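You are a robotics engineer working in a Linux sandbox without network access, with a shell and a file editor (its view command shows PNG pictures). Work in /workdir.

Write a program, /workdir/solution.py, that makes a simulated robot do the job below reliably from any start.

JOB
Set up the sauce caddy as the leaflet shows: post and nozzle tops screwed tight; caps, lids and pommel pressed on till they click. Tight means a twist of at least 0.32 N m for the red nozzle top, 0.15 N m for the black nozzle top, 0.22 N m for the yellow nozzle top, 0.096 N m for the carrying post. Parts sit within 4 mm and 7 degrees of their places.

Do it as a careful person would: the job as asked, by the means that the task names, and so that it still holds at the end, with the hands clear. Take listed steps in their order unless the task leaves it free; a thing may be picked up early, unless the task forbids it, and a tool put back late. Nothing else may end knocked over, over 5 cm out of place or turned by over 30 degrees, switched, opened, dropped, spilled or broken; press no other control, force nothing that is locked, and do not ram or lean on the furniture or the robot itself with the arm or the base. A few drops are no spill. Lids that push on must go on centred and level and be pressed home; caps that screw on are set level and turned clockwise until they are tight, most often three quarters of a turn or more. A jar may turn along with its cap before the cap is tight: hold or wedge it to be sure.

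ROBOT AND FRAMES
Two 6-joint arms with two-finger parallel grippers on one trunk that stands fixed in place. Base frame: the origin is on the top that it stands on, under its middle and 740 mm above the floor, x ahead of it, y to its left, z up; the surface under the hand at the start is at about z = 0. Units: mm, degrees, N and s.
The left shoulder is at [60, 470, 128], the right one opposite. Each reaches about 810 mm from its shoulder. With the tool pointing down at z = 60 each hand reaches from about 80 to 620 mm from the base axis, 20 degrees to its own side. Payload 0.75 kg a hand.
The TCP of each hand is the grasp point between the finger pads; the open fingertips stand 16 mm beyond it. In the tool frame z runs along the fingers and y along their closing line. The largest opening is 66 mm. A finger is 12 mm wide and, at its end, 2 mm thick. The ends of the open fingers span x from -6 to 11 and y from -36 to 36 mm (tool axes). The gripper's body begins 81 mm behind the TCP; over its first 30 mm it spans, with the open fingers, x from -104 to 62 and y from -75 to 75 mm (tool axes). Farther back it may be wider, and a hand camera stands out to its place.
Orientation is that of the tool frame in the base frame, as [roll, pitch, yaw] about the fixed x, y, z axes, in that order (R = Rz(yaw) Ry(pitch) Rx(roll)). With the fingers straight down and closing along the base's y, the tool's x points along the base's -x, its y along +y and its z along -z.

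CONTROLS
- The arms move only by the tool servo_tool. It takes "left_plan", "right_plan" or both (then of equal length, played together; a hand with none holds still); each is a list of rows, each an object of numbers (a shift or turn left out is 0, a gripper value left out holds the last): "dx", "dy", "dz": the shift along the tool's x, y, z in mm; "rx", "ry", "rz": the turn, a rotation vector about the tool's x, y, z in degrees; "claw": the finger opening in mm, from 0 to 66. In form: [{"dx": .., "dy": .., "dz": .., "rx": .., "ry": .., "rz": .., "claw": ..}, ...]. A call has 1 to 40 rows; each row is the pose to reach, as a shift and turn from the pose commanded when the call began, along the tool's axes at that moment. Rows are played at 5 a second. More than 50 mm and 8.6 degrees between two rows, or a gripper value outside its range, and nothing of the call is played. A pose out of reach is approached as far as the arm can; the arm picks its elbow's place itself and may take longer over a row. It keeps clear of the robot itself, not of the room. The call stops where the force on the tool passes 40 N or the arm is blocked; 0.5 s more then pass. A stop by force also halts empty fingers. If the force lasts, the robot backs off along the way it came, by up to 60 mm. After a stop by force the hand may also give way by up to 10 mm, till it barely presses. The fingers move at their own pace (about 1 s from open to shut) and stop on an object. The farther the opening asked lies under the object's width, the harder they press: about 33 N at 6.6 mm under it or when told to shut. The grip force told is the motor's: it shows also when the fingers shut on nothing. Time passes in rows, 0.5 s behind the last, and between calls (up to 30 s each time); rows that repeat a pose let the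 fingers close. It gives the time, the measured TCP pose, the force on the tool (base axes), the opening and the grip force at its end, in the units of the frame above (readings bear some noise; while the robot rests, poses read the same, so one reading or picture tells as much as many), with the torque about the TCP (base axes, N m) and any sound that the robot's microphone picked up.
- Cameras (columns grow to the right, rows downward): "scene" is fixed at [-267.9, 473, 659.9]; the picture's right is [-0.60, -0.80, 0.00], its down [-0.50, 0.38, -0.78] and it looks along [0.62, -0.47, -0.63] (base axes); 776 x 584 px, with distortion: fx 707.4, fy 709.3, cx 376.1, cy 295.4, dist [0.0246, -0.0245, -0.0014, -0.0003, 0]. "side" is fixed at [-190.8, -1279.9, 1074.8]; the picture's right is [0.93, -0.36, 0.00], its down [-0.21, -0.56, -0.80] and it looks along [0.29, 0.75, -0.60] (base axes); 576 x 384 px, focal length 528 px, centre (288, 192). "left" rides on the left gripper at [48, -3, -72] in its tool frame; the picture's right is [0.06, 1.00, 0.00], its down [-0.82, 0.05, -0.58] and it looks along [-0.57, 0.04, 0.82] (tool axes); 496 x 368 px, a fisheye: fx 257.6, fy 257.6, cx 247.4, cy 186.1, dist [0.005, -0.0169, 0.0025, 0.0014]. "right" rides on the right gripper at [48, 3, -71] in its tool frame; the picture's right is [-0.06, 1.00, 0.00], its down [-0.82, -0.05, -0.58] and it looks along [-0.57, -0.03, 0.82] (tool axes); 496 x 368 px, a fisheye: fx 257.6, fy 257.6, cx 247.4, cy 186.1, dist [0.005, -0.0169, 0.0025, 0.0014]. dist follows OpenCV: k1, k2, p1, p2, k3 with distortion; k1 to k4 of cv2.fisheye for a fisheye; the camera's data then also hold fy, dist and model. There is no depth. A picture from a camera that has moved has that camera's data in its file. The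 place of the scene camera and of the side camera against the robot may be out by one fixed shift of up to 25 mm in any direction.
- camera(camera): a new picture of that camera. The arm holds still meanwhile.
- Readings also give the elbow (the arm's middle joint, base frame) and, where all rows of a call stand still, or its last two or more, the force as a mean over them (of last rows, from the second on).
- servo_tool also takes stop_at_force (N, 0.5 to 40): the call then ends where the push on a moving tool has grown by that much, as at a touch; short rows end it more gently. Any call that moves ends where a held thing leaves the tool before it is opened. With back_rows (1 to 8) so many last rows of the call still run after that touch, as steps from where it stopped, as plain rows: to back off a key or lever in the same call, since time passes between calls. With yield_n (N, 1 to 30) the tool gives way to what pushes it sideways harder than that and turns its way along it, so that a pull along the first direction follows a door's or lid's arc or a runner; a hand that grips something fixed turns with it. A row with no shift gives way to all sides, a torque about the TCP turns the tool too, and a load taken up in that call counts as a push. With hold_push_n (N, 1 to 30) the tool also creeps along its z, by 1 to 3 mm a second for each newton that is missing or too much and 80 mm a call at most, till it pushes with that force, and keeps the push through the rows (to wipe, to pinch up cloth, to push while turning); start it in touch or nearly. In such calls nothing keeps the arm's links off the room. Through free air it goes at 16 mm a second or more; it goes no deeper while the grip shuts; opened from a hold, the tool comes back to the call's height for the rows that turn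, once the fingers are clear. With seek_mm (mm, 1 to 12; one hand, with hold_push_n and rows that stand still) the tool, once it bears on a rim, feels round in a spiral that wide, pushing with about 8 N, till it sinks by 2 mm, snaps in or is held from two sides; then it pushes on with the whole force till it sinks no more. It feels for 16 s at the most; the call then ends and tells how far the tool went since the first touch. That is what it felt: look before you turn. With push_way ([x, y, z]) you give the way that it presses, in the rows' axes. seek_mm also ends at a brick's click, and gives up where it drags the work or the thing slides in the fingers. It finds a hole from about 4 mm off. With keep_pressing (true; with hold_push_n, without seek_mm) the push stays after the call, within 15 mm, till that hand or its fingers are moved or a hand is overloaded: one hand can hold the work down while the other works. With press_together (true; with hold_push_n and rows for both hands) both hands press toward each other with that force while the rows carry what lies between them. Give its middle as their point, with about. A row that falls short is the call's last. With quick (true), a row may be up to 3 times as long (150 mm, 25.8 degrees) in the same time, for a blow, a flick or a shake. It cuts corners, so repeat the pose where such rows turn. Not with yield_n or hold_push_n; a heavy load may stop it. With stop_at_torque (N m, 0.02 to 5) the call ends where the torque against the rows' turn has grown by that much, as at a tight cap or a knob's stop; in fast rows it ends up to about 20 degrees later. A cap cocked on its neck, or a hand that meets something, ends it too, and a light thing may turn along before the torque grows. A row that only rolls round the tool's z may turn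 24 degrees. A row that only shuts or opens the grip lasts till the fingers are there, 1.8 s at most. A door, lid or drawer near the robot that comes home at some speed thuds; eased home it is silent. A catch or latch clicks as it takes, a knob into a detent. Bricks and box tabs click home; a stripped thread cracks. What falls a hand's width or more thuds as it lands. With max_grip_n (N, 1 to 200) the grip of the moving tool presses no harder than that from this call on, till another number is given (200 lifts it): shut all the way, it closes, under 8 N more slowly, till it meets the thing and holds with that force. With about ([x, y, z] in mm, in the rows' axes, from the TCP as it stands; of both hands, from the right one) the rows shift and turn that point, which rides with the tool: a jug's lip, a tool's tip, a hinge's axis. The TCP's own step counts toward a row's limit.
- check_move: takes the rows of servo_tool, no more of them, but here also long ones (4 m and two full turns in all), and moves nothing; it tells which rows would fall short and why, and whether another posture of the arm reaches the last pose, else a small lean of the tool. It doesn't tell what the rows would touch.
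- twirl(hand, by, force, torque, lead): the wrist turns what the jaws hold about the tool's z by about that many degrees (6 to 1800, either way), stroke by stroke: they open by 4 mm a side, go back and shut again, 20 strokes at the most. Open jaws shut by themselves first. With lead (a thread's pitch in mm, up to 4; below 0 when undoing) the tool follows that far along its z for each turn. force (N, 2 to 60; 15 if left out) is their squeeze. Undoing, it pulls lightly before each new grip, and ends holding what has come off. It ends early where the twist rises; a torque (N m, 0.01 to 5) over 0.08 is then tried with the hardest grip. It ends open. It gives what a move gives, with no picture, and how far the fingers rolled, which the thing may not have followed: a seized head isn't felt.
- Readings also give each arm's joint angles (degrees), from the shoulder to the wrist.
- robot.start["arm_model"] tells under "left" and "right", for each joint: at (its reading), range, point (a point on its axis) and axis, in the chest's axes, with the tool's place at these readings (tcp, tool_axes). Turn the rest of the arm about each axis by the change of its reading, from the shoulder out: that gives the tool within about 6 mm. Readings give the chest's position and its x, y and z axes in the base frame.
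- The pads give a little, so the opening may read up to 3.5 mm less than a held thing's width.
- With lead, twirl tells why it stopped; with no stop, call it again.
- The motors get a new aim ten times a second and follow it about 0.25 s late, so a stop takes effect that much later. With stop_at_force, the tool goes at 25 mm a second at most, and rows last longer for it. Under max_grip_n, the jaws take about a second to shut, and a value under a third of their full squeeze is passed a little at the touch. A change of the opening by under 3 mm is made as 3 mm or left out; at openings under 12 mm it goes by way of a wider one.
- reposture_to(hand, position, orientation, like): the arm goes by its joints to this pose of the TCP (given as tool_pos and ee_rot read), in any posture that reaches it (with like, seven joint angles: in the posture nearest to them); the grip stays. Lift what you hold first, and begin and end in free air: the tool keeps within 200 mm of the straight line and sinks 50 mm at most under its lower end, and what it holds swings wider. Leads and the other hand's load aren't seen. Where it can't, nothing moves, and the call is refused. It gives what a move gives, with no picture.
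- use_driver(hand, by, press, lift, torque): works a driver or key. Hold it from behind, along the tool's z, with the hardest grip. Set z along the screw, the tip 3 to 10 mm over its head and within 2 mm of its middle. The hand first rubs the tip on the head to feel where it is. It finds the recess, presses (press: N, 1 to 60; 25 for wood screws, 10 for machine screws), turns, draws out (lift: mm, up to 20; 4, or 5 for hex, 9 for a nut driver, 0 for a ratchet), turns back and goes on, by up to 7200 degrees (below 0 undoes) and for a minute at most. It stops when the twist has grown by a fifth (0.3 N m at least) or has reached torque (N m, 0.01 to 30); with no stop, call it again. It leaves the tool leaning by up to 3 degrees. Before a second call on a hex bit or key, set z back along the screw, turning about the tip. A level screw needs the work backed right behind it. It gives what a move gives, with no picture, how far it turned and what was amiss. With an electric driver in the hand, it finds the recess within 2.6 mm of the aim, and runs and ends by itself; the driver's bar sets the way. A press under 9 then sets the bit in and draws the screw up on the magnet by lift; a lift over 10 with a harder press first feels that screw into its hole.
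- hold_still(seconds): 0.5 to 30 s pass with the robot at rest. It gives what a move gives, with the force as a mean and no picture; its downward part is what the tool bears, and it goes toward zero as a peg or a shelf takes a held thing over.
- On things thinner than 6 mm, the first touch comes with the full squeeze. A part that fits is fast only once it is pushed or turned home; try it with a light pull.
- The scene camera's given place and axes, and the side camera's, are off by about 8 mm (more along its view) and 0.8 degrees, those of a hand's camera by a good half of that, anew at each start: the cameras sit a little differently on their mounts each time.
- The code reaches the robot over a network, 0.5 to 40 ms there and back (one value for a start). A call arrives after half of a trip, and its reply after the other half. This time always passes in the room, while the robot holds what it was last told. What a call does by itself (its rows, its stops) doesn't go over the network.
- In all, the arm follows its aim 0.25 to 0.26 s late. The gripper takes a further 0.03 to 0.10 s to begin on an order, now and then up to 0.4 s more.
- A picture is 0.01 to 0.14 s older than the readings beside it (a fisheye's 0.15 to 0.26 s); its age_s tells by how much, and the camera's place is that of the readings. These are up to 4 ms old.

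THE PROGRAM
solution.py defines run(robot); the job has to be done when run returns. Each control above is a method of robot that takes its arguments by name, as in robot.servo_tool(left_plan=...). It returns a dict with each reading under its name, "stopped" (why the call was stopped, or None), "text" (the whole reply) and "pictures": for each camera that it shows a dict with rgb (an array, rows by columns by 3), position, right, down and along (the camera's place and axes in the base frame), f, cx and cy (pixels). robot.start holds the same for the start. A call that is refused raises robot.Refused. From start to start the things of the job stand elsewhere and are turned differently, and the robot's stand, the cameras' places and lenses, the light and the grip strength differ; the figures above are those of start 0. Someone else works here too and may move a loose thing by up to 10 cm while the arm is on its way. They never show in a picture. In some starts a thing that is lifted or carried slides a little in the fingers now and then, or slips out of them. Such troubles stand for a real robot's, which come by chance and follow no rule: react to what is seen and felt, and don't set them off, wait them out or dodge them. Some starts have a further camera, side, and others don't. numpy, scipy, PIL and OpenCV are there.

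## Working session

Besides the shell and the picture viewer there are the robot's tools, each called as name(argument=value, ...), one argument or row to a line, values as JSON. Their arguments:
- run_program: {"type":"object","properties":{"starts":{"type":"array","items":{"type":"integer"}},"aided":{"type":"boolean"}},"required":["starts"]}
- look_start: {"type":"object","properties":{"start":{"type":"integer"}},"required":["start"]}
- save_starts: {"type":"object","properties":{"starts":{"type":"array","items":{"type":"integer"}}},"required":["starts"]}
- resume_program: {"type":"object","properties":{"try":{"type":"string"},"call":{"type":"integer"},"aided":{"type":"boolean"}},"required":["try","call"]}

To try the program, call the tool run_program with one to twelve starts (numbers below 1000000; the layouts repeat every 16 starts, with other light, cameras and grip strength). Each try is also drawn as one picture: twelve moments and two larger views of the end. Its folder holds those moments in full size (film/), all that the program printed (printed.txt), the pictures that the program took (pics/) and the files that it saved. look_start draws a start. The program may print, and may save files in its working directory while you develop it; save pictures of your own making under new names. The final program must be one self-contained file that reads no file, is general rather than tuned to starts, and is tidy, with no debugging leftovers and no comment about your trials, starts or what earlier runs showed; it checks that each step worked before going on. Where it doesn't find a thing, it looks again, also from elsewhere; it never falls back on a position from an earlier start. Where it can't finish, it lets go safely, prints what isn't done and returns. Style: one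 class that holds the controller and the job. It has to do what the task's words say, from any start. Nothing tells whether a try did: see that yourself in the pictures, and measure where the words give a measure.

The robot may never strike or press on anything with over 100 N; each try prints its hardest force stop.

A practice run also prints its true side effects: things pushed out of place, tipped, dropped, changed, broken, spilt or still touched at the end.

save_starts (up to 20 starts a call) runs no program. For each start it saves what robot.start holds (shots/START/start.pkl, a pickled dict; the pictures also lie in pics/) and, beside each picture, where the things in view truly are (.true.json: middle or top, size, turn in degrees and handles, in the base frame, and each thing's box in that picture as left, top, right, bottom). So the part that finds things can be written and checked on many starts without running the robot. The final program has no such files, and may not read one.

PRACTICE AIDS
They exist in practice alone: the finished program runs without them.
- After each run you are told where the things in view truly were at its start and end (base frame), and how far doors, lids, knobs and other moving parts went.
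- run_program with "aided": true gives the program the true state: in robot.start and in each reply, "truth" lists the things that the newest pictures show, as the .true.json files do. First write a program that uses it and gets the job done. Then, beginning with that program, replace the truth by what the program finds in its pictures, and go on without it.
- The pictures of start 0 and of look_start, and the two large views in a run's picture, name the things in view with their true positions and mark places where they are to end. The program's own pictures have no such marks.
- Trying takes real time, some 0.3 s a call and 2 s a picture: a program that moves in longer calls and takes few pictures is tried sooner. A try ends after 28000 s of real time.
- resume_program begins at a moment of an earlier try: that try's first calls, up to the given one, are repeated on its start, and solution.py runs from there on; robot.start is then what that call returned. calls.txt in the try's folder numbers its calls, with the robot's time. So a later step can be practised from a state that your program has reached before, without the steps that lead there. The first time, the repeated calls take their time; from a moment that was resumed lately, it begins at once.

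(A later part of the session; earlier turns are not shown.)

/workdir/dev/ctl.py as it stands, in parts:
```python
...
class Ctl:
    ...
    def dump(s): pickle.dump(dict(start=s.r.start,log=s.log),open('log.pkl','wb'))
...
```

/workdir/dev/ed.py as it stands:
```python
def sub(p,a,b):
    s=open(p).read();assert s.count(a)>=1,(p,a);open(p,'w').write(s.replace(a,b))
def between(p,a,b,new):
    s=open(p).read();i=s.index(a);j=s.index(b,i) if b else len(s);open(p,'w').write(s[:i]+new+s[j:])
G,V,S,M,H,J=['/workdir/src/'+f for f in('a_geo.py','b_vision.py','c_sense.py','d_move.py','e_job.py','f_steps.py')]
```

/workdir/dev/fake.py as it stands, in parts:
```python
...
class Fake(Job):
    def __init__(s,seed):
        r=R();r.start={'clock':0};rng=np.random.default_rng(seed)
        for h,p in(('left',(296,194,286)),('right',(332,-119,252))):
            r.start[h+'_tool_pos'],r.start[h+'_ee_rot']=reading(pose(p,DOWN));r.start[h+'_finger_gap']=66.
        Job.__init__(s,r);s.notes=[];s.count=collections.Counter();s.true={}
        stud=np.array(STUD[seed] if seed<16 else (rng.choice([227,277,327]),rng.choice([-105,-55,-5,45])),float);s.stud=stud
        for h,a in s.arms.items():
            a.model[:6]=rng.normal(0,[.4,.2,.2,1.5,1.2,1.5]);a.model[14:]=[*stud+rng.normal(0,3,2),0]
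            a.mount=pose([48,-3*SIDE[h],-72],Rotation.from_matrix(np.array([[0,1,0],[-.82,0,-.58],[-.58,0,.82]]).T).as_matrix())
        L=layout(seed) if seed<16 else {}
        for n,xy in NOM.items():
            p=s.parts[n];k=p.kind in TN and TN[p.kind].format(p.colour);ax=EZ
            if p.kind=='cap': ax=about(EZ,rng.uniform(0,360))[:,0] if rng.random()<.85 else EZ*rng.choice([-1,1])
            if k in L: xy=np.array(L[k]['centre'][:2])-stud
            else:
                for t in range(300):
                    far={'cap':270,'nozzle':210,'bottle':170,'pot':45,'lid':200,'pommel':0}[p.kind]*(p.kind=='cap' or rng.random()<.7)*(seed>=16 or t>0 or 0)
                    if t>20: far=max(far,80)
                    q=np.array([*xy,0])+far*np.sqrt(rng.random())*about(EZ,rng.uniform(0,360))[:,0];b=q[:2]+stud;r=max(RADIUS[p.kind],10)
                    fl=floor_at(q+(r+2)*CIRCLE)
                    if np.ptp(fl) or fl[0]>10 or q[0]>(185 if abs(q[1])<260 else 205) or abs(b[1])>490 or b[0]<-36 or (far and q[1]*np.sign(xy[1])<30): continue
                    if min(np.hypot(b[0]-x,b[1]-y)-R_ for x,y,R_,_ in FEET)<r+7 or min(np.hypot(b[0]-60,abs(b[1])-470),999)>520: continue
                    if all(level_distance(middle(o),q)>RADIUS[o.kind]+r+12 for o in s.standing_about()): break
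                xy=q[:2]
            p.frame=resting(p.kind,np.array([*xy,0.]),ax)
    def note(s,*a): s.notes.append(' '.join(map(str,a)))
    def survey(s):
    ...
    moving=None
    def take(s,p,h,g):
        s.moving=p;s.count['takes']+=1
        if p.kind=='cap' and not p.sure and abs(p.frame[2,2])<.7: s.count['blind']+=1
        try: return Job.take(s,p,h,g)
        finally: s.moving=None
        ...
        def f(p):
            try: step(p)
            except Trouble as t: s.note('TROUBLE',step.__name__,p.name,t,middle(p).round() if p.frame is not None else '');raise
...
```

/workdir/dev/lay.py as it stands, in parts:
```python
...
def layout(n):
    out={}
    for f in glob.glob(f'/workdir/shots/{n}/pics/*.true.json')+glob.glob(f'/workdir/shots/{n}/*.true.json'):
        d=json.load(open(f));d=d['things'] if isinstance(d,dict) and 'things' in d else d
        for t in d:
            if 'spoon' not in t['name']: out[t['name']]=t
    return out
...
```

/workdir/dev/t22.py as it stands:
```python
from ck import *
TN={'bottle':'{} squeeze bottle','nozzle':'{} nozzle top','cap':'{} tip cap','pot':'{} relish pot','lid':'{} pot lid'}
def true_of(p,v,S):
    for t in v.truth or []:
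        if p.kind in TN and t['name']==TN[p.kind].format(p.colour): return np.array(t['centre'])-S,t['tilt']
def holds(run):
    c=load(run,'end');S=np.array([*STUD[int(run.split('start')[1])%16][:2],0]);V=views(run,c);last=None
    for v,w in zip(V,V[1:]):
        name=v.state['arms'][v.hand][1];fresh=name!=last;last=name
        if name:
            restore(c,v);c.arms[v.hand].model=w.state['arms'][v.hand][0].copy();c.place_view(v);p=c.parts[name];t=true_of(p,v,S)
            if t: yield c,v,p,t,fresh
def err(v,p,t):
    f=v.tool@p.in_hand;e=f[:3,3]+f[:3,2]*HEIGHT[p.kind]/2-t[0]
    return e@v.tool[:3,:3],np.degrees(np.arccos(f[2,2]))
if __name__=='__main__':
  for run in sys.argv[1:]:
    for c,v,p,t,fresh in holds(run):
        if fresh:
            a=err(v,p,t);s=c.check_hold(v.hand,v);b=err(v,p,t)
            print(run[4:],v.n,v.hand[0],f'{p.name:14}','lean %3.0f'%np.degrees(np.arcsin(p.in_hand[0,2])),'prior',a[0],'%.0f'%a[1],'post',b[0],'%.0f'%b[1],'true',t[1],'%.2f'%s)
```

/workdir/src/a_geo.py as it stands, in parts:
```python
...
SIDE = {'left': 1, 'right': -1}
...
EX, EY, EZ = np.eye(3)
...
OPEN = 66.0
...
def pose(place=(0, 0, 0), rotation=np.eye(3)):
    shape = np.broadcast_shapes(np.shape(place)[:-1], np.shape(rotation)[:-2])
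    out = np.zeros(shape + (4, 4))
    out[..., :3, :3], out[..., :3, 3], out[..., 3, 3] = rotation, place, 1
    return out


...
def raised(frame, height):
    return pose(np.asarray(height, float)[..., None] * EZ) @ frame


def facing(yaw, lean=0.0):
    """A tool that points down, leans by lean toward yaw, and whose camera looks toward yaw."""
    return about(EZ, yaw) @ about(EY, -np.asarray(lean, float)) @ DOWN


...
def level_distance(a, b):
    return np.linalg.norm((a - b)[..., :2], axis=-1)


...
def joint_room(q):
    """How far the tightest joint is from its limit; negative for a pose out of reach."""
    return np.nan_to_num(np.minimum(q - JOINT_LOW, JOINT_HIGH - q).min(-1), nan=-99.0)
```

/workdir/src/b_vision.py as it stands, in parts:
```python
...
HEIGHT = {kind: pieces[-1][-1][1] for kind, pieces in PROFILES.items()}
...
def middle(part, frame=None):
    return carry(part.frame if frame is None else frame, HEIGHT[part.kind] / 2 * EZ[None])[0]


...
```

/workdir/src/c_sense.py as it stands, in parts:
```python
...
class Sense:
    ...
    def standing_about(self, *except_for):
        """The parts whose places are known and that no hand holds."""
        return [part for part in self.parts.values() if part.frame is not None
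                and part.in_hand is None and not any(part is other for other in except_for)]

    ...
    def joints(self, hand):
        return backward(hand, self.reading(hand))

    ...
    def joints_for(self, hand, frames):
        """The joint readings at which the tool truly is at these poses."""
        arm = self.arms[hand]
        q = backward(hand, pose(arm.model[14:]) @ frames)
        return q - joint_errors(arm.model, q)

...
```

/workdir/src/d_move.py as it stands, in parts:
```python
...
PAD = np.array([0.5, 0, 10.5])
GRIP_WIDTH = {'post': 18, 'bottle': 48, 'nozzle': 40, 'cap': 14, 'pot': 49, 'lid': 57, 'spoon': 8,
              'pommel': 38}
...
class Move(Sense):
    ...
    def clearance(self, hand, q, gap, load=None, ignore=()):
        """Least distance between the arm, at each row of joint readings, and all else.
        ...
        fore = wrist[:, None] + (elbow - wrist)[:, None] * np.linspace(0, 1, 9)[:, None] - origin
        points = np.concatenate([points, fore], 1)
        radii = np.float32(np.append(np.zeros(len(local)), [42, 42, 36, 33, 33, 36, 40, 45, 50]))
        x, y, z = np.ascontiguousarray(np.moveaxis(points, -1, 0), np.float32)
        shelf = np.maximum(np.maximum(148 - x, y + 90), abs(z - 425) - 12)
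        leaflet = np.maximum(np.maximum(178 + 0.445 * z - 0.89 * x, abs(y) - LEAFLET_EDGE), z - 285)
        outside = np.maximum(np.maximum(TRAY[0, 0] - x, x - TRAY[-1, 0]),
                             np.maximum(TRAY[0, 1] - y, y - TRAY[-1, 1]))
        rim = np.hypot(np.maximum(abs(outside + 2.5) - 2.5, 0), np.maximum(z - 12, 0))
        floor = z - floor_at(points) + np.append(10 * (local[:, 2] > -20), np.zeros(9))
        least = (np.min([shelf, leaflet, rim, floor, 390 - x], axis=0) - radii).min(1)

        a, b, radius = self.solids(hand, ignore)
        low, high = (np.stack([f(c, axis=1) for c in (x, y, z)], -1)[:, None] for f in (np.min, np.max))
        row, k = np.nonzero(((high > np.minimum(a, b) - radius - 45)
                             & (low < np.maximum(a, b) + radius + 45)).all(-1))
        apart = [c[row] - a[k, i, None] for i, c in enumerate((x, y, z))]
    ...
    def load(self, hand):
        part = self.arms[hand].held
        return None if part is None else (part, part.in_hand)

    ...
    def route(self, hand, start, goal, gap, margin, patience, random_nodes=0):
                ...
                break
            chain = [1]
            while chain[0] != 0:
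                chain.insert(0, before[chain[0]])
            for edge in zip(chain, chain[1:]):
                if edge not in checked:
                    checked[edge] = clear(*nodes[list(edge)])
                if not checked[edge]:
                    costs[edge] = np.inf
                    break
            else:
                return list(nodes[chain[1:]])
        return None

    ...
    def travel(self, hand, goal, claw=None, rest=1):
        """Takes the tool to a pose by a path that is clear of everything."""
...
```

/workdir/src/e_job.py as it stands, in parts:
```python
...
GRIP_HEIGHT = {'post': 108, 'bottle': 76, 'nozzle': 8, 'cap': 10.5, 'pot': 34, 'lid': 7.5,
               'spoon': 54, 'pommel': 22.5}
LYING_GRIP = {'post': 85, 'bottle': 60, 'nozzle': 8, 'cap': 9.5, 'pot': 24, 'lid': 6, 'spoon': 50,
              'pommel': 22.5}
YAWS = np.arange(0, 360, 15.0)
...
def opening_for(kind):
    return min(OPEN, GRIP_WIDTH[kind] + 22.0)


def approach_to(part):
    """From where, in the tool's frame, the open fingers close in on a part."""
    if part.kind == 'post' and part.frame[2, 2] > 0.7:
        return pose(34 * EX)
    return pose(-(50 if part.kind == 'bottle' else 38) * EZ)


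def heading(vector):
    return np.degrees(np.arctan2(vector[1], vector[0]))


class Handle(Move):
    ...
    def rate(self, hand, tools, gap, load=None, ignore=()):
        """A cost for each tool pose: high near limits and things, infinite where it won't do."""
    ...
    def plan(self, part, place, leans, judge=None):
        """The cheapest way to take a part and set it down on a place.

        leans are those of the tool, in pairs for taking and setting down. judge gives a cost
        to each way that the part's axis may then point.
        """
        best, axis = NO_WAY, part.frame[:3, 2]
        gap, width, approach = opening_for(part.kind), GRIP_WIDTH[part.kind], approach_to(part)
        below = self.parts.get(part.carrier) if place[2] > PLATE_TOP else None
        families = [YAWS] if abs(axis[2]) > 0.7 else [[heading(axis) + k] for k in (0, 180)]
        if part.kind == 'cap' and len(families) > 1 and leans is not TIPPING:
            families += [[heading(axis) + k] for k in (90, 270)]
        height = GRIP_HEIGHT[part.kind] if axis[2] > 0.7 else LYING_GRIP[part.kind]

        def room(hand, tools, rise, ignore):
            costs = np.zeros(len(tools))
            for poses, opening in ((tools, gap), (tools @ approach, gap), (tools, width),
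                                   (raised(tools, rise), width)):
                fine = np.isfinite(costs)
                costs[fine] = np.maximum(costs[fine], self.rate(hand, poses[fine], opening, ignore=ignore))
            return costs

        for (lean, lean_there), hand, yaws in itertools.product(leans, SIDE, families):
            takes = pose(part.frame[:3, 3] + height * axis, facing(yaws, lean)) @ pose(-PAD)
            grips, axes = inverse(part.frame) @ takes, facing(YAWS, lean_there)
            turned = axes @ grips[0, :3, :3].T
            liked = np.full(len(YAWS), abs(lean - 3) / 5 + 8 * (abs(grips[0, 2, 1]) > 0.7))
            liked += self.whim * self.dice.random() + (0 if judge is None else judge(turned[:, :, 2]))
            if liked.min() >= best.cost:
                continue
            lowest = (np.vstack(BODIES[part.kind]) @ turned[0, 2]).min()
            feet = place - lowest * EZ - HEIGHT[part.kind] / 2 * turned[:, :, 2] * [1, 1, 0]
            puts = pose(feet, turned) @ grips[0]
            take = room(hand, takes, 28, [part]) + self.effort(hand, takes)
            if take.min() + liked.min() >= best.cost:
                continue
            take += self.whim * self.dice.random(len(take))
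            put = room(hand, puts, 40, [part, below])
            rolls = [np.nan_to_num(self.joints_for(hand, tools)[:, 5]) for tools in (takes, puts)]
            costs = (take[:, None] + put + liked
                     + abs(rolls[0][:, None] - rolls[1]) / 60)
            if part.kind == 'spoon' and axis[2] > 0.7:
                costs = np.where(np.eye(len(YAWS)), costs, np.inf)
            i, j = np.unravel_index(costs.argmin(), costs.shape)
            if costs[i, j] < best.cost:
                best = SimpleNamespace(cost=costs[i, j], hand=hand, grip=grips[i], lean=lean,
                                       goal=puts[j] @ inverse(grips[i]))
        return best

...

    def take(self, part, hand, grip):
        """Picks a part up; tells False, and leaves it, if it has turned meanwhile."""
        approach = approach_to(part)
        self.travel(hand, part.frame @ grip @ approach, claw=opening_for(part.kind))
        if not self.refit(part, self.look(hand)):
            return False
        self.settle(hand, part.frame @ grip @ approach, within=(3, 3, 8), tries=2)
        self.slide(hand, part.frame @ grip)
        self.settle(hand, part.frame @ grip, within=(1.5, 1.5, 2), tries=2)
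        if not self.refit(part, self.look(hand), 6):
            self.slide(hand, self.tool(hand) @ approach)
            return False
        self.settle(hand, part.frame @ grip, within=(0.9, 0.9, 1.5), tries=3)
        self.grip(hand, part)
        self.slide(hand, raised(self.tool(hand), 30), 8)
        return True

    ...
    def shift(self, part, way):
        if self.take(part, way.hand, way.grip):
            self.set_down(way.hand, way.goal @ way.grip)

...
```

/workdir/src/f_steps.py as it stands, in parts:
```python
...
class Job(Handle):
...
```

```bash
cd /workdir/dev
cat lay.py; cat > t30.py <<'E'
from fake import *
import sys
for seed,name in ((6,'black cap'),(7,'black nozzle'),(9,'yellow cap'),(14,'red cap'),(15,'black nozzle')):
    c=Fake(seed);p=c.parts[name]
    print(seed,name,'stud',c.stud,'base',middle(p)[:2]+c.stud,'axis',p.frame[:3,2], 'from shoulder',np.linalg.norm(middle(p)[:2]+c.stud-[60,470]))
    for o in c.standing_about(p):
        d=level_distance(middle(o),middle(p))
        if d<120: print('    ',o.name,(middle(o)-middle(p))[:2],round(d))
E
python t30.py
```

```text
from ck import *
import json
def layout(n):
    out={}
    for f in glob.glob(f'/workdir/shots/{n}/pics/*.true.json')+glob.glob(f'/workdir/shots/{n}/*.true.json'):
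        d=json.load(open(f));d=d['things'] if isinstance(d,dict) and 'things' in d else d
        for t in d:
            if 'spoon' not in t['name']: out[t['name']]=t
    return out
if __name__=='__main__':
    L=[layout(n) for n in range(16)]
    print(list(L[0].values())[0])
    for k in L[0]:
        print(f'{k:22}',' '.join('%d,%d'%tuple(np.array(l[k]['centre'][:2])-STUD[n]) if k in l else '-' for n,l in enumerate(L)))
6 black cap stud [327. -55.] base [436.  18.] axis [-0.9  0.5  0. ] from shoulder 587.9455757125825
     yellow cap [46. 95.] 106
     first spoon [ 41. -58.] 71
     second spoon [41. -8.] 42
     third spoon [41. 42.] 59
7 black nozzle stud [227.  -5.] base [182. 422.] axis [0. 0. 1.] from shoulder 131.10301293257908
9 yellow cap stud [277.  -5.] base [453. 178.] axis [ 0.9 -0.5  0. ] from shoulder 489.60494278550743
     red nozzle [-52.  27.] 59
     third spoon [-26. -68.] 73
14 red cap stud [277.  -5.] base [193. 216.] axis [0.6 0.8 0. ] from shoulder 286.7141433553636
     yellow bottle [39. 56.] 68
15 black nozzle stud [227.  -5.] base [ 93. 335.] axis [0. 0. 1.] from shoulder 138.97481786280562
     yellow bottle [ 89. -40.] 98
```

```bash
cd /workdir/dev; cat t25.py | head -40; cat > t31.py <<'E'
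from fake import *
import sys
np.set_printoptions(linewidth=220,precision=0,suppress=True)
for seed,name in ((6,'black cap'),(7,'black nozzle'),(9,'yellow cap'),(14,'red cap'),(15,'black nozzle')):
    c=Fake(seed);p=c.parts[name];axis=p.frame[:3,2];out=[]
    yaws=YAWS if axis[2]>.7 else heading(axis)+np.arange(0,360,90.)
    height = GRIP_HEIGHT[p.kind] if axis[2] > 0.7 else LYING_GRIP[p.kind]
    for h in SIDE:
        for lean in range(-60,61,6):
            takes = pose(p.frame[:3, 3] + height * axis, facing(yaws, lean)) @ pose(-PAD)
            R=[];C=[]
            for T,g in ((takes,opening_for(p.kind)),(takes@approach_to(p),opening_for(p.kind)),(raised(takes,28),GRIP_WIDTH[p.kind])):
                q=c.joints_for(h,T);r=joint_room(q);R.append(r);C.append(c.clearance(h,np.nan_to_num(q),g,None,[p]))
            R=np.array(R);C=np.array(C)
            for i,y in enumerate(yaws): out.append((min(R[:,i].min(),C[:,i].min()-2),h,lean,round(y),R[:,i],C[:,i],c.joints_for(h,takes[i])))
    print(seed,name)
    for o in sorted(out,key=first)[::-1][:6]: print('   ',round(o[0],1),*o[1:])
E
python t31.py
```

```text
from ck import *
import re
from scipy.optimize import minimize
P=pickle.load(open('/workdir/runs/036_start15/probe.pkl','rb'));D=[]
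pts=Job.hand_points(None,62)
for az,z,rel,lean,R,t in P:
    m=re.search(r'row 6 \(row 6: the arm would meet the robot.s body; short by ([\d.]+)',t)
    if m and 'row 5' not in t:
        T=pose((60+float(m.group(1)))*about(EZ,az)[:,0]+z*EZ,R);D.append((az,z,rel,lean,carry(T,pts)))
def dist(X,p): return np.minimum(cylinder_distance(X,p[0],0,p[1]),cylinder_distance(X,p[2],0,p[3])).min()
def box(X,p):
    d=np.stack([abs(X[:,0])-p[4],abs(X[:,1])-p[4],X[:,2]-p[5]],-1);return min(dist(X,p),np.linalg.norm(np.maximum(d,0),axis=1).min())
for f,p0 in((dist,[112,75,80,175]),(box,[100,75,70,175,100,30])):
    r=minimize(lambda p:sum((f(d[4],p)-0)**2 for d in D),p0,method='Powell');print(r.x,np.sqrt(r.fun/len(D)))
    print(np.array([f(d[4],r.x) for d in D]).reshape(-1,4,4).round().astype(int).reshape(3,-1))
print(np.array([dist(d[4],[112,75,106,175]) for d in D]).round().astype(int).reshape(3,-1))
6 black cap
    -2.9 left 18 330 [25. 30. 27.] [-1. 11. 12.] [52. 41. 69. -8. 53. 25.]
    -3.2 left 6 330 [16. 19. 17.] [-1.  1.  8.] [50. 50. 49. -2. 74. 20.]
    -4.5 left 0 330 [8. 8. 8.] [-2.  2.  1.] [49. 58. 34.  0. 87. 18.]
    -5.1 left 12 330 [21. 25. 23.] [-3.  5. 10.] [51. 45. 60. -5. 63. 22.]
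    -5.2 right 36 420 [16. 17. 20.] [-3.  2. 13.] [ 51.  38.  80.  14.  28. -20.]
    -5.6 left 24 330 [29. 34. 31.] [-4.  9. 15.] [ 53.  37.  76. -13.  44.  29.]
7 black nozzle
    -2.0 left -18 345 [14. 20. 17.] [0. 6. 6.] [ 18. -12. 151.   2.  60.   4.]
    -2.0 left -18 0 [14. 19. 17.] [ 0. 12.  1.] [ 13. -12. 151.   6.  59.  12.]
    -2.0 left -24 345 [18. 23. 20.] [0. 7. 6.] [ 18.  -6. 147.   3.  64.   4.]
    -2.0 left -24 0 [17. 23. 19.] [ 0. 11.  2.] [ 12.  -7. 148.   7.  63.  10.]
    -2.0 left -30 345 [21. 27. 23.] [0. 6. 6.] [ 18.  -1. 144.   3.  68.   3.]
    -3.3 left -12 345 [11. 16. 14.] [-1. 10.  2.] [ 19. -17. 154.   2.  56.   4.]
9 yellow cap
    -2.0 left 36 -28 [-0.  3.  4.] [ 0. 20. 24.] [ 40.  18. 115. -33.  12.  42.]
    -2.0 left 30 -28 [ 8. 12. 13.] [ 0. 25. 25.] [ 39.  20. 110. -16.  20.  25.]
    -2.0 left 24 -28 [17. 21. 22.] [ 0. 25. 26.] [ 39.  21. 105. -10.  29.  18.]
    -2.0 left 18 -28 [26. 31. 31.] [ 0. 19. 25.] [38. 24. 99. -6. 38. 14.]
    -2.0 left -18 152 [4. 4. 4.] [ 0. 21. 25.] [  38.   23.  100.   -6.   38. -166.]
    -2.0 left -24 152 [8. 7. 7.] [ 0. 26. 26.] [  39.   21.  105.  -10.   29. -162.]
14 red cap
    -1.3 left -36 145 [11. 10. 13.] [ 1. 15. 12.] [ 80.  -8. 154. -70.  26. -70.]
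    -2.0 right 54 55 [13. 17. 16.] [ 0. 20. 25.] [ 86.  53.  61. -57.  29.  70.]
    -2.0 right 48 55 [12. 20. 14.] [ 0. 24. 25.] [ 85.  54.  55. -41.  34.  54.]
    -2.0 right 42 55 [10. 18. 12.] [ 0. 27. 24.] [ 84.  56.  47. -28.  41.  41.]
    -2.0 right 36 55 [ 5. 14.  6.] [ 0. 30. 24.] [ 83.  61.  36. -19.  52.  33.]
    -2.0 right -36 235 [ 5. 14.  7.] [ 0. 31. 26.] [  83.   61.   36.  -20.   52. -147.]
15 black nozzle
    -2.0 left 42 75 [-1. -1. -0.] [ 0. 19.  7.] [ 92.   9. 138.  -8.  74. 171.]
    -2.0 left 36 75 [-0.  0.  1.] [ 0. 18.  7.] [ 91.   4. 141.  -8.  70. 170.]
    -2.0 left -36 255 [24. 27. 25.] [ 0. 18.  5.] [ 91.   4. 141.  -8.  70. -10.]
    -2.0 left -42 255 [27. 27. 28.] [ 0. 20.  5.] [ 92.   9. 138.  -8.  74.  -9.]
    -2.2 left 48 75 [-2. -2. -1.] [ 0. 17.  7.] [ 93.  14. 135.  -9.  78. 172.]
    -2.9 left 54 75 [-3. -2. -2.] [ 0. 14.  7.] [ 94.  18. 133.  -9.  82. 173.]
```

```bash
cd /workdir/dev; python - <<'E'
from ed import *
sub(H,"""        gap, width, approach = opening_for(part.kind), GRIP_WIDTH[part.kind], approach_to(part)
""","""        approach = approach_to(part)
""")
between(H,"        def room(hand, tools, rise, ignore):","            grips, axes = inverse",'''        def room(hand, tools, width, gap, rise, ignore):
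            costs = np.zeros(len(tools))
            for poses, opening in ((tools, gap), (tools @ approach, gap), (tools, width),
                                   (raised(tools, rise), width)):
                fine = np.isfinite(costs)
                costs[fine] = np.maximum(costs[fine], self.rate(hand, poses[fine], opening, ignore=ignore))
            return costs

        for snug, (lean, lean_there), hand, yaws in itertools.product((0, 1), leans, SIDE, families):
            takes = pose(part.frame[:3, 3] + height * axis, facing(yaws, lean)) @ pose(-PAD - 1.5 * snug * EZ)
''')
sub(H,"""            liked = np.full(len(YAWS), abs(lean - 3) / 5 + 8 * (abs(grips[0, 2, 1]) > 0.7))
""","""            by_its_ends = abs(grips[0, 2, 1]) > 0.7
            width = (HEIGHT if by_its_ends else GRIP_WIDTH)[part.kind]
            gap = min(width + 9, OPEN) if snug else opening_for(part.kind)
            liked = np.full(len(YAWS), abs(lean - 3) / 5 + 8 * by_its_ends + 12 * snug)
""")
sub(H,"take = room(hand, takes, 28, [part])","take = room(hand, takes, width, gap, 28, [part])")
sub(H,"put = room(hand, puts, 40, [part, below])","put = room(hand, puts, width, opening_for(part.kind), 40, [part, below])")
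sub(H,"grip=grips[i], lean=lean,","grip=grips[i], gap=gap,")
sub(H,'''    def take(self, part, hand, grip):
        """Picks a part up; tells False, and leaves it, if it has turned meanwhile."""
        approach = approach_to(part)
        self.travel(hand, part.frame @ grip @ approach, claw=opening_for(part.kind))
''','''    def take(self, part, way):
        """Picks a part up; tells False, and leaves it, if it has turned meanwhile."""
        hand, grip, approach = way.hand, way.grip, approach_to(part)
        self.travel(hand, part.frame @ grip @ approach, claw=way.gap)
''')
sub(H,"self.take(part, way.hand, way.grip)","self.take(part, way)")
sub('fake.py',"def take(s,p,h,g):","def take(s,p,w):")
sub('fake.py',"Job.take(s,p,h,g)","Job.take(s,p,w)")
E
grep -n "\.lean" ../src/*.py; export OMP_NUM_THREADS=1 OPENBLAS_NUM_THREADS=1; time python fake.py "[6,7,9,14,15,4]"
```

```text
6 [327. -55.] left=[] takes=33 blind=0 T=739 cpu=44
     TROUBLE mount green pot no clear way for the arm [ 122. -225.   31.]
7 [227.  -5.] left=['black nozzle', 'black cap'] takes=19 blind=0 T=502 cpu=39
     TROUBLE mount black nozzle there is no way to take the black nozzle [-45. 427.  22.]
9 [277.  -5.] left=['yellow cap'] takes=23 blind=0 T=575 cpu=51
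     TROUBLE mount yellow cap there is no way to take the yellow cap [176. 183.  16.]
14 [277.  -5.] left=[] takes=30 blind=0 T=708 cpu=48
     TROUBLE mount red cap no clear way for the arm [-178.  183.    7.]
     TROUBLE mount red cap no clear way for the arm [-177.  183.    7.]
15 [227.  -5.] left=[] takes=26 blind=1 T=693 cpu=40
4 [277. -55.] left=[] takes=26 blind=0 T=633 cpu=32
real	2m9.954s
user	4m2.972s
sys	0m8.866s
```

```bash
cd /workdir/dev; python - <<'E'
from ed import *
sub(M,"rim = np.hypot(np.maximum(abs(outside + 2.5) - 2.5, 0), np.maximum(z - 12, 0))","rim = 1.8 + np.hypot(np.maximum(abs(outside + 2.5) - 2.5, 0), np.maximum(z - 11, 0))")
sub(H,"pose(-PAD - 1.5 * snug * EZ)","pose(-PAD - 2 * snug * EZ)")
E
cat > t31.py <<'E'
from fake import *
import sys
np.set_printoptions(linewidth=220,precision=1,suppress=True)
for seed,name in ((7,'black nozzle'),(9,'yellow cap')):
    c=Fake(seed);p=c.parts[name];axis=p.frame[:3,2];out=[]
    print(c.arms['left'].model[:6])
    yaws=YAWS if axis[2]>.7 else heading(axis)+np.arange(0,360,90.)
    height = GRIP_HEIGHT[p.kind] if axis[2] > 0.7 else LYING_GRIP[p.kind]
    for h in SIDE:
        for lean in range(-60,61,12):
            takes = pose(p.frame[:3, 3] + height * axis, facing(yaws, lean)) @ pose(-PAD-2*EZ)
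            R=[];C=[];g=GRIP_WIDTH[p.kind]+9
            for T,g in ((takes,g),(takes@approach_to(p),g),(takes,g-9),(raised(takes,28),g-9)):
                q=c.joints_for(h,T);r=joint_room(q);R.append(r);C.append(c.clearance(h,np.nan_to_num(q),g,None,[p]))
            R=np.array(R);C=np.array(C)
            for i,y in enumerate(yaws): out.append((min(R[:,i].min(),C[:,i].min()-2),h,lean,round(y),R[:,i],C[:,i],c.joints_for(h,takes[i])))
    print(seed,name)
    for o in sorted(out,key=first)[::-1][:6]: print('   ',round(o[0],1),*o[1:])
E
python t31.py
```

```text
[ 0.   0.1 -0.1 -1.3 -0.5 -1.5]
7 black nozzle
    1.0 left -24 345 [18.1 23.8 18.1 20.3] [3.  6.5 5.9 6.1] [ 17.9  -6.6 146.9   2.6  64.2   3.5]
    -0.0 left -24 0 [17.5 23.2 17.5 19.7] [ 2.  11.4  2.7  2.7] [ 11.9  -7.1 147.5   6.7  63.8   9.9]
    -1.3 left -12 345 [11.3 16.5 11.3 14.2] [ 0.7 10.8  0.7  2.9] [ 18.6 -17.6 153.7   2.2  56.4   4.5]
    -2.9 left 36 195 [2.2 2.9 2.2 3.6] [-0.9 11.   1.   1. ] [   2.8    2.   142.9   12.3   70.7 -167.8]
    -3.1 left 48 195 [-0.4  0.3 -0.4  0.8] [-1.1 10.7  0.9  0.9] [   0.7   12.1  137.2   13.2   78.4 -170.4]
    -4.4 left -36 345 [24.6 30.8 24.6 26. ] [-2.4 -2.1 -2.4  6.2] [ 17.4   3.8 140.4   2.8  72.2   3. ]
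[-0.3  0.  -0.3  1.   1.4 -0.7]
9 yellow cap
    2.3 left 24 -28 [17.3 21.7 17.3 21.8] [ 4.3 26.3  4.8 26.5] [ 38.6  20.9 105.3  -9.5  29.3  17.8]
    2.2 left -24 152 [7.8 7.3 7.8 6.7] [ 4.2 27.2  4.8 26.4] [  38.6   20.9  105.5   -9.5   29.1 -162.2]
    -0.3 left 36 -28 [-0.3  3.1 -0.3  4. ] [ 3.7 15.6  5.5 24.1] [ 39.7  18.1 115.5 -33.   11.7  41.6]
    -0.8 left -12 152 [1.9 1.8 1.9 1.7] [ 1.2 23.6  1.2 25.7] [  37.6   26.    93.7   -3.7   47.4 -168.1]
    -1.0 left 12 -28 [35.5 40.5 35.5 39.9] [ 1.  23.3  1.  18.5] [37.6 26.1 93.4 -3.6 47.5 11.9]
    -2.1 left -36 152 [-0.4  3.  -0.4  3.9] [-0.1 16.3 -0.1 11.8] [  39.8   18.1  115.7  -33.4   11.6 -138. ]
```

```bash
cd /workdir/dev; python - <<'E'
from ed import *
sub(H,"""            takes = pose(part.frame[:3, 3] + height * axis, facing(yaws, lean)) @ pose(-PAD - 2 * snug * EZ)
""","""            stray = self.dice.uniform(-6, 6) * (self.whim > 0 and snug)
            takes = pose(part.frame[:3, 3] + height * axis, facing(yaws, lean + stray))
            takes = takes @ pose(-PAD - 2 * snug * EZ)
""")
sub(H,"facing(YAWS, lean_there)","facing(YAWS, lean_there + stray)")
sub('fake.py',"    def note(s,*a)","""    def travel(s,h,goal,claw=None,rest=1):
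        try: return Job.travel(s,h,goal,claw,rest)
        except Trouble:
            q=np.array([s.joints(h),s.joints_for(h,goal)]);g=max(s.gap(h),claw or 0)
            s.note('NOWAY',[f.name for f in traceback.extract_stack() if hasattr(Job,f.name)][-4:-1],h,q.round(),joint_room(q).round(),s.clearance(h,np.nan_to_num(q),g,s.load(h)).round(1),g,s.gap(h));raise
    def note(s,*a)""")
E
export OMP_NUM_THREADS=1 OPENBLAS_NUM_THREADS=1; time python fake.py "[6,7,9,14,16,17,18,19,20,21,22,23,24,25,26,27]"
```

```text
6 [327. -55.] left=[] takes=32 blind=0 T=725 cpu=43
7 [227.  -5.] left=[] takes=22 blind=0 T=579 cpu=39
9 [277.  -5.] left=[] takes=26 blind=0 T=625 cpu=37
14 [277.  -5.] left=[] takes=28 blind=0 T=683 cpu=40
     NOWAY ['prepare', 'shift', 'set_down'] left [[104.  13. 119. -29.  72. -45.]
 [ 79.  35.  87.  48.  26. -63.]] [16. 14.] [25.9 19.1] 13 13
     TROUBLE prepare black cap no clear way for the arm [-177.  168.    7.]
16 [277.  -5.] left=[] takes=29 blind=0 T=673 cpu=35
17 [327.  45.] left=[] takes=29 blind=0 T=699 cpu=33
     slide short 7 yellow nozzle ['mount', 'screw_nozzle', 'come_off']
18 [327. -55.] left=[] takes=29 blind=0 T=694 cpu=43
19 [277. -55.] left=[] takes=30 blind=0 T=714 cpu=42
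     NOWAY ['prepare', 'shift', 'set_down'] left [[117.  12. 121. -36.  71. -45.]
 [ 75.  49.  58.  44.  58. -81.]] [ 3. 17.] [40.  25.3] 13 13
     TROUBLE prepare red cap no clear way for the arm [-243.  217.    7.]
     NOWAY ['stand_in', 'insert', 'size_up'] right [[ 31.  11. 106.  -1.  52.  -2.]
 [ 72.  35.  66.   0.  68.  -6.]] [40. 31.] [25. 14.] 48 48
     TROUBLE mount green pot no clear way for the arm [ 146. -192.   31.]
20 [327. -55.] left=[] takes=28 blind=0 T=694 cpu=28
21 [227.  45.] left=[] takes=26 blind=1 T=682 cpu=40
22 [327. -55.] left=[] takes=29 blind=0 T=676 cpu=32
23 [227.  -5.] left=[] takes=24 blind=0 T=593 cpu=34
24 [277. -55.] left=[] takes=27 blind=0 T=642 cpu=32
25 [ 277. -105.] left=[] takes=26 blind=0 T=650 cpu=40
26 [327. -55.] left=[] takes=31 blind=0 T=714 cpu=47
27 [227.  -5.] left=[] takes=25 blind=0 T=622 cpu=38
real	5m11.754s
user	9m43.182s
sys	0m14.744s
```

```bash
cd /workdir/dev; python - <<'E'
from ed import *
sub(M,"""                    costs[edge] = np.inf
                    break
""","""                    costs[edge] = np.inf
                    costs[[node for node in edge if node > 1]] += 4
                    break
""")
sub('fake.py',"s.note('NOWAY'","pickle.dump((s,h,goal,claw),open(f'/workdir/tmp/noway{s.seed}_{len(s.notes)}.pkl','wb'));s.note('NOWAY'")
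sub('fake.py',"s.notes=[];","s.notes=[];s.seed=seed;")
E
export OMP_NUM_THREADS=1 OPENBLAS_NUM_THREADS=1; time python fake.py "[14,19,28,29,30,31,32,33]"
```

```text
14 [277.  -5.] left=[] takes=27 blind=0 T=674 cpu=37
19 [277. -55.] left=[] takes=28 blind=0 T=695 cpu=36
28 [277.  45.] left=[] takes=26 blind=0 T=637 cpu=32
29 [ 327. -105.] left=[] takes=28 blind=0 T=678 cpu=31
30 [ 227. -105.] left=[] takes=25 blind=0 T=637 cpu=27
31 [277.  45.] left=[] takes=26 blind=0 T=637 cpu=36
32 [ 327. -105.] left=[] takes=26 blind=0 T=644 cpu=24
33 [327. -55.] left=[] takes=29 blind=0 T=686 cpu=23
real	2m7.096s
user	3m54.433s
sys	0m9.220s
```

```bash
cd /workdir; python dev/names.py
```

```text
missing attrs set() | unused methods set() | unused globals {'Job'}
```

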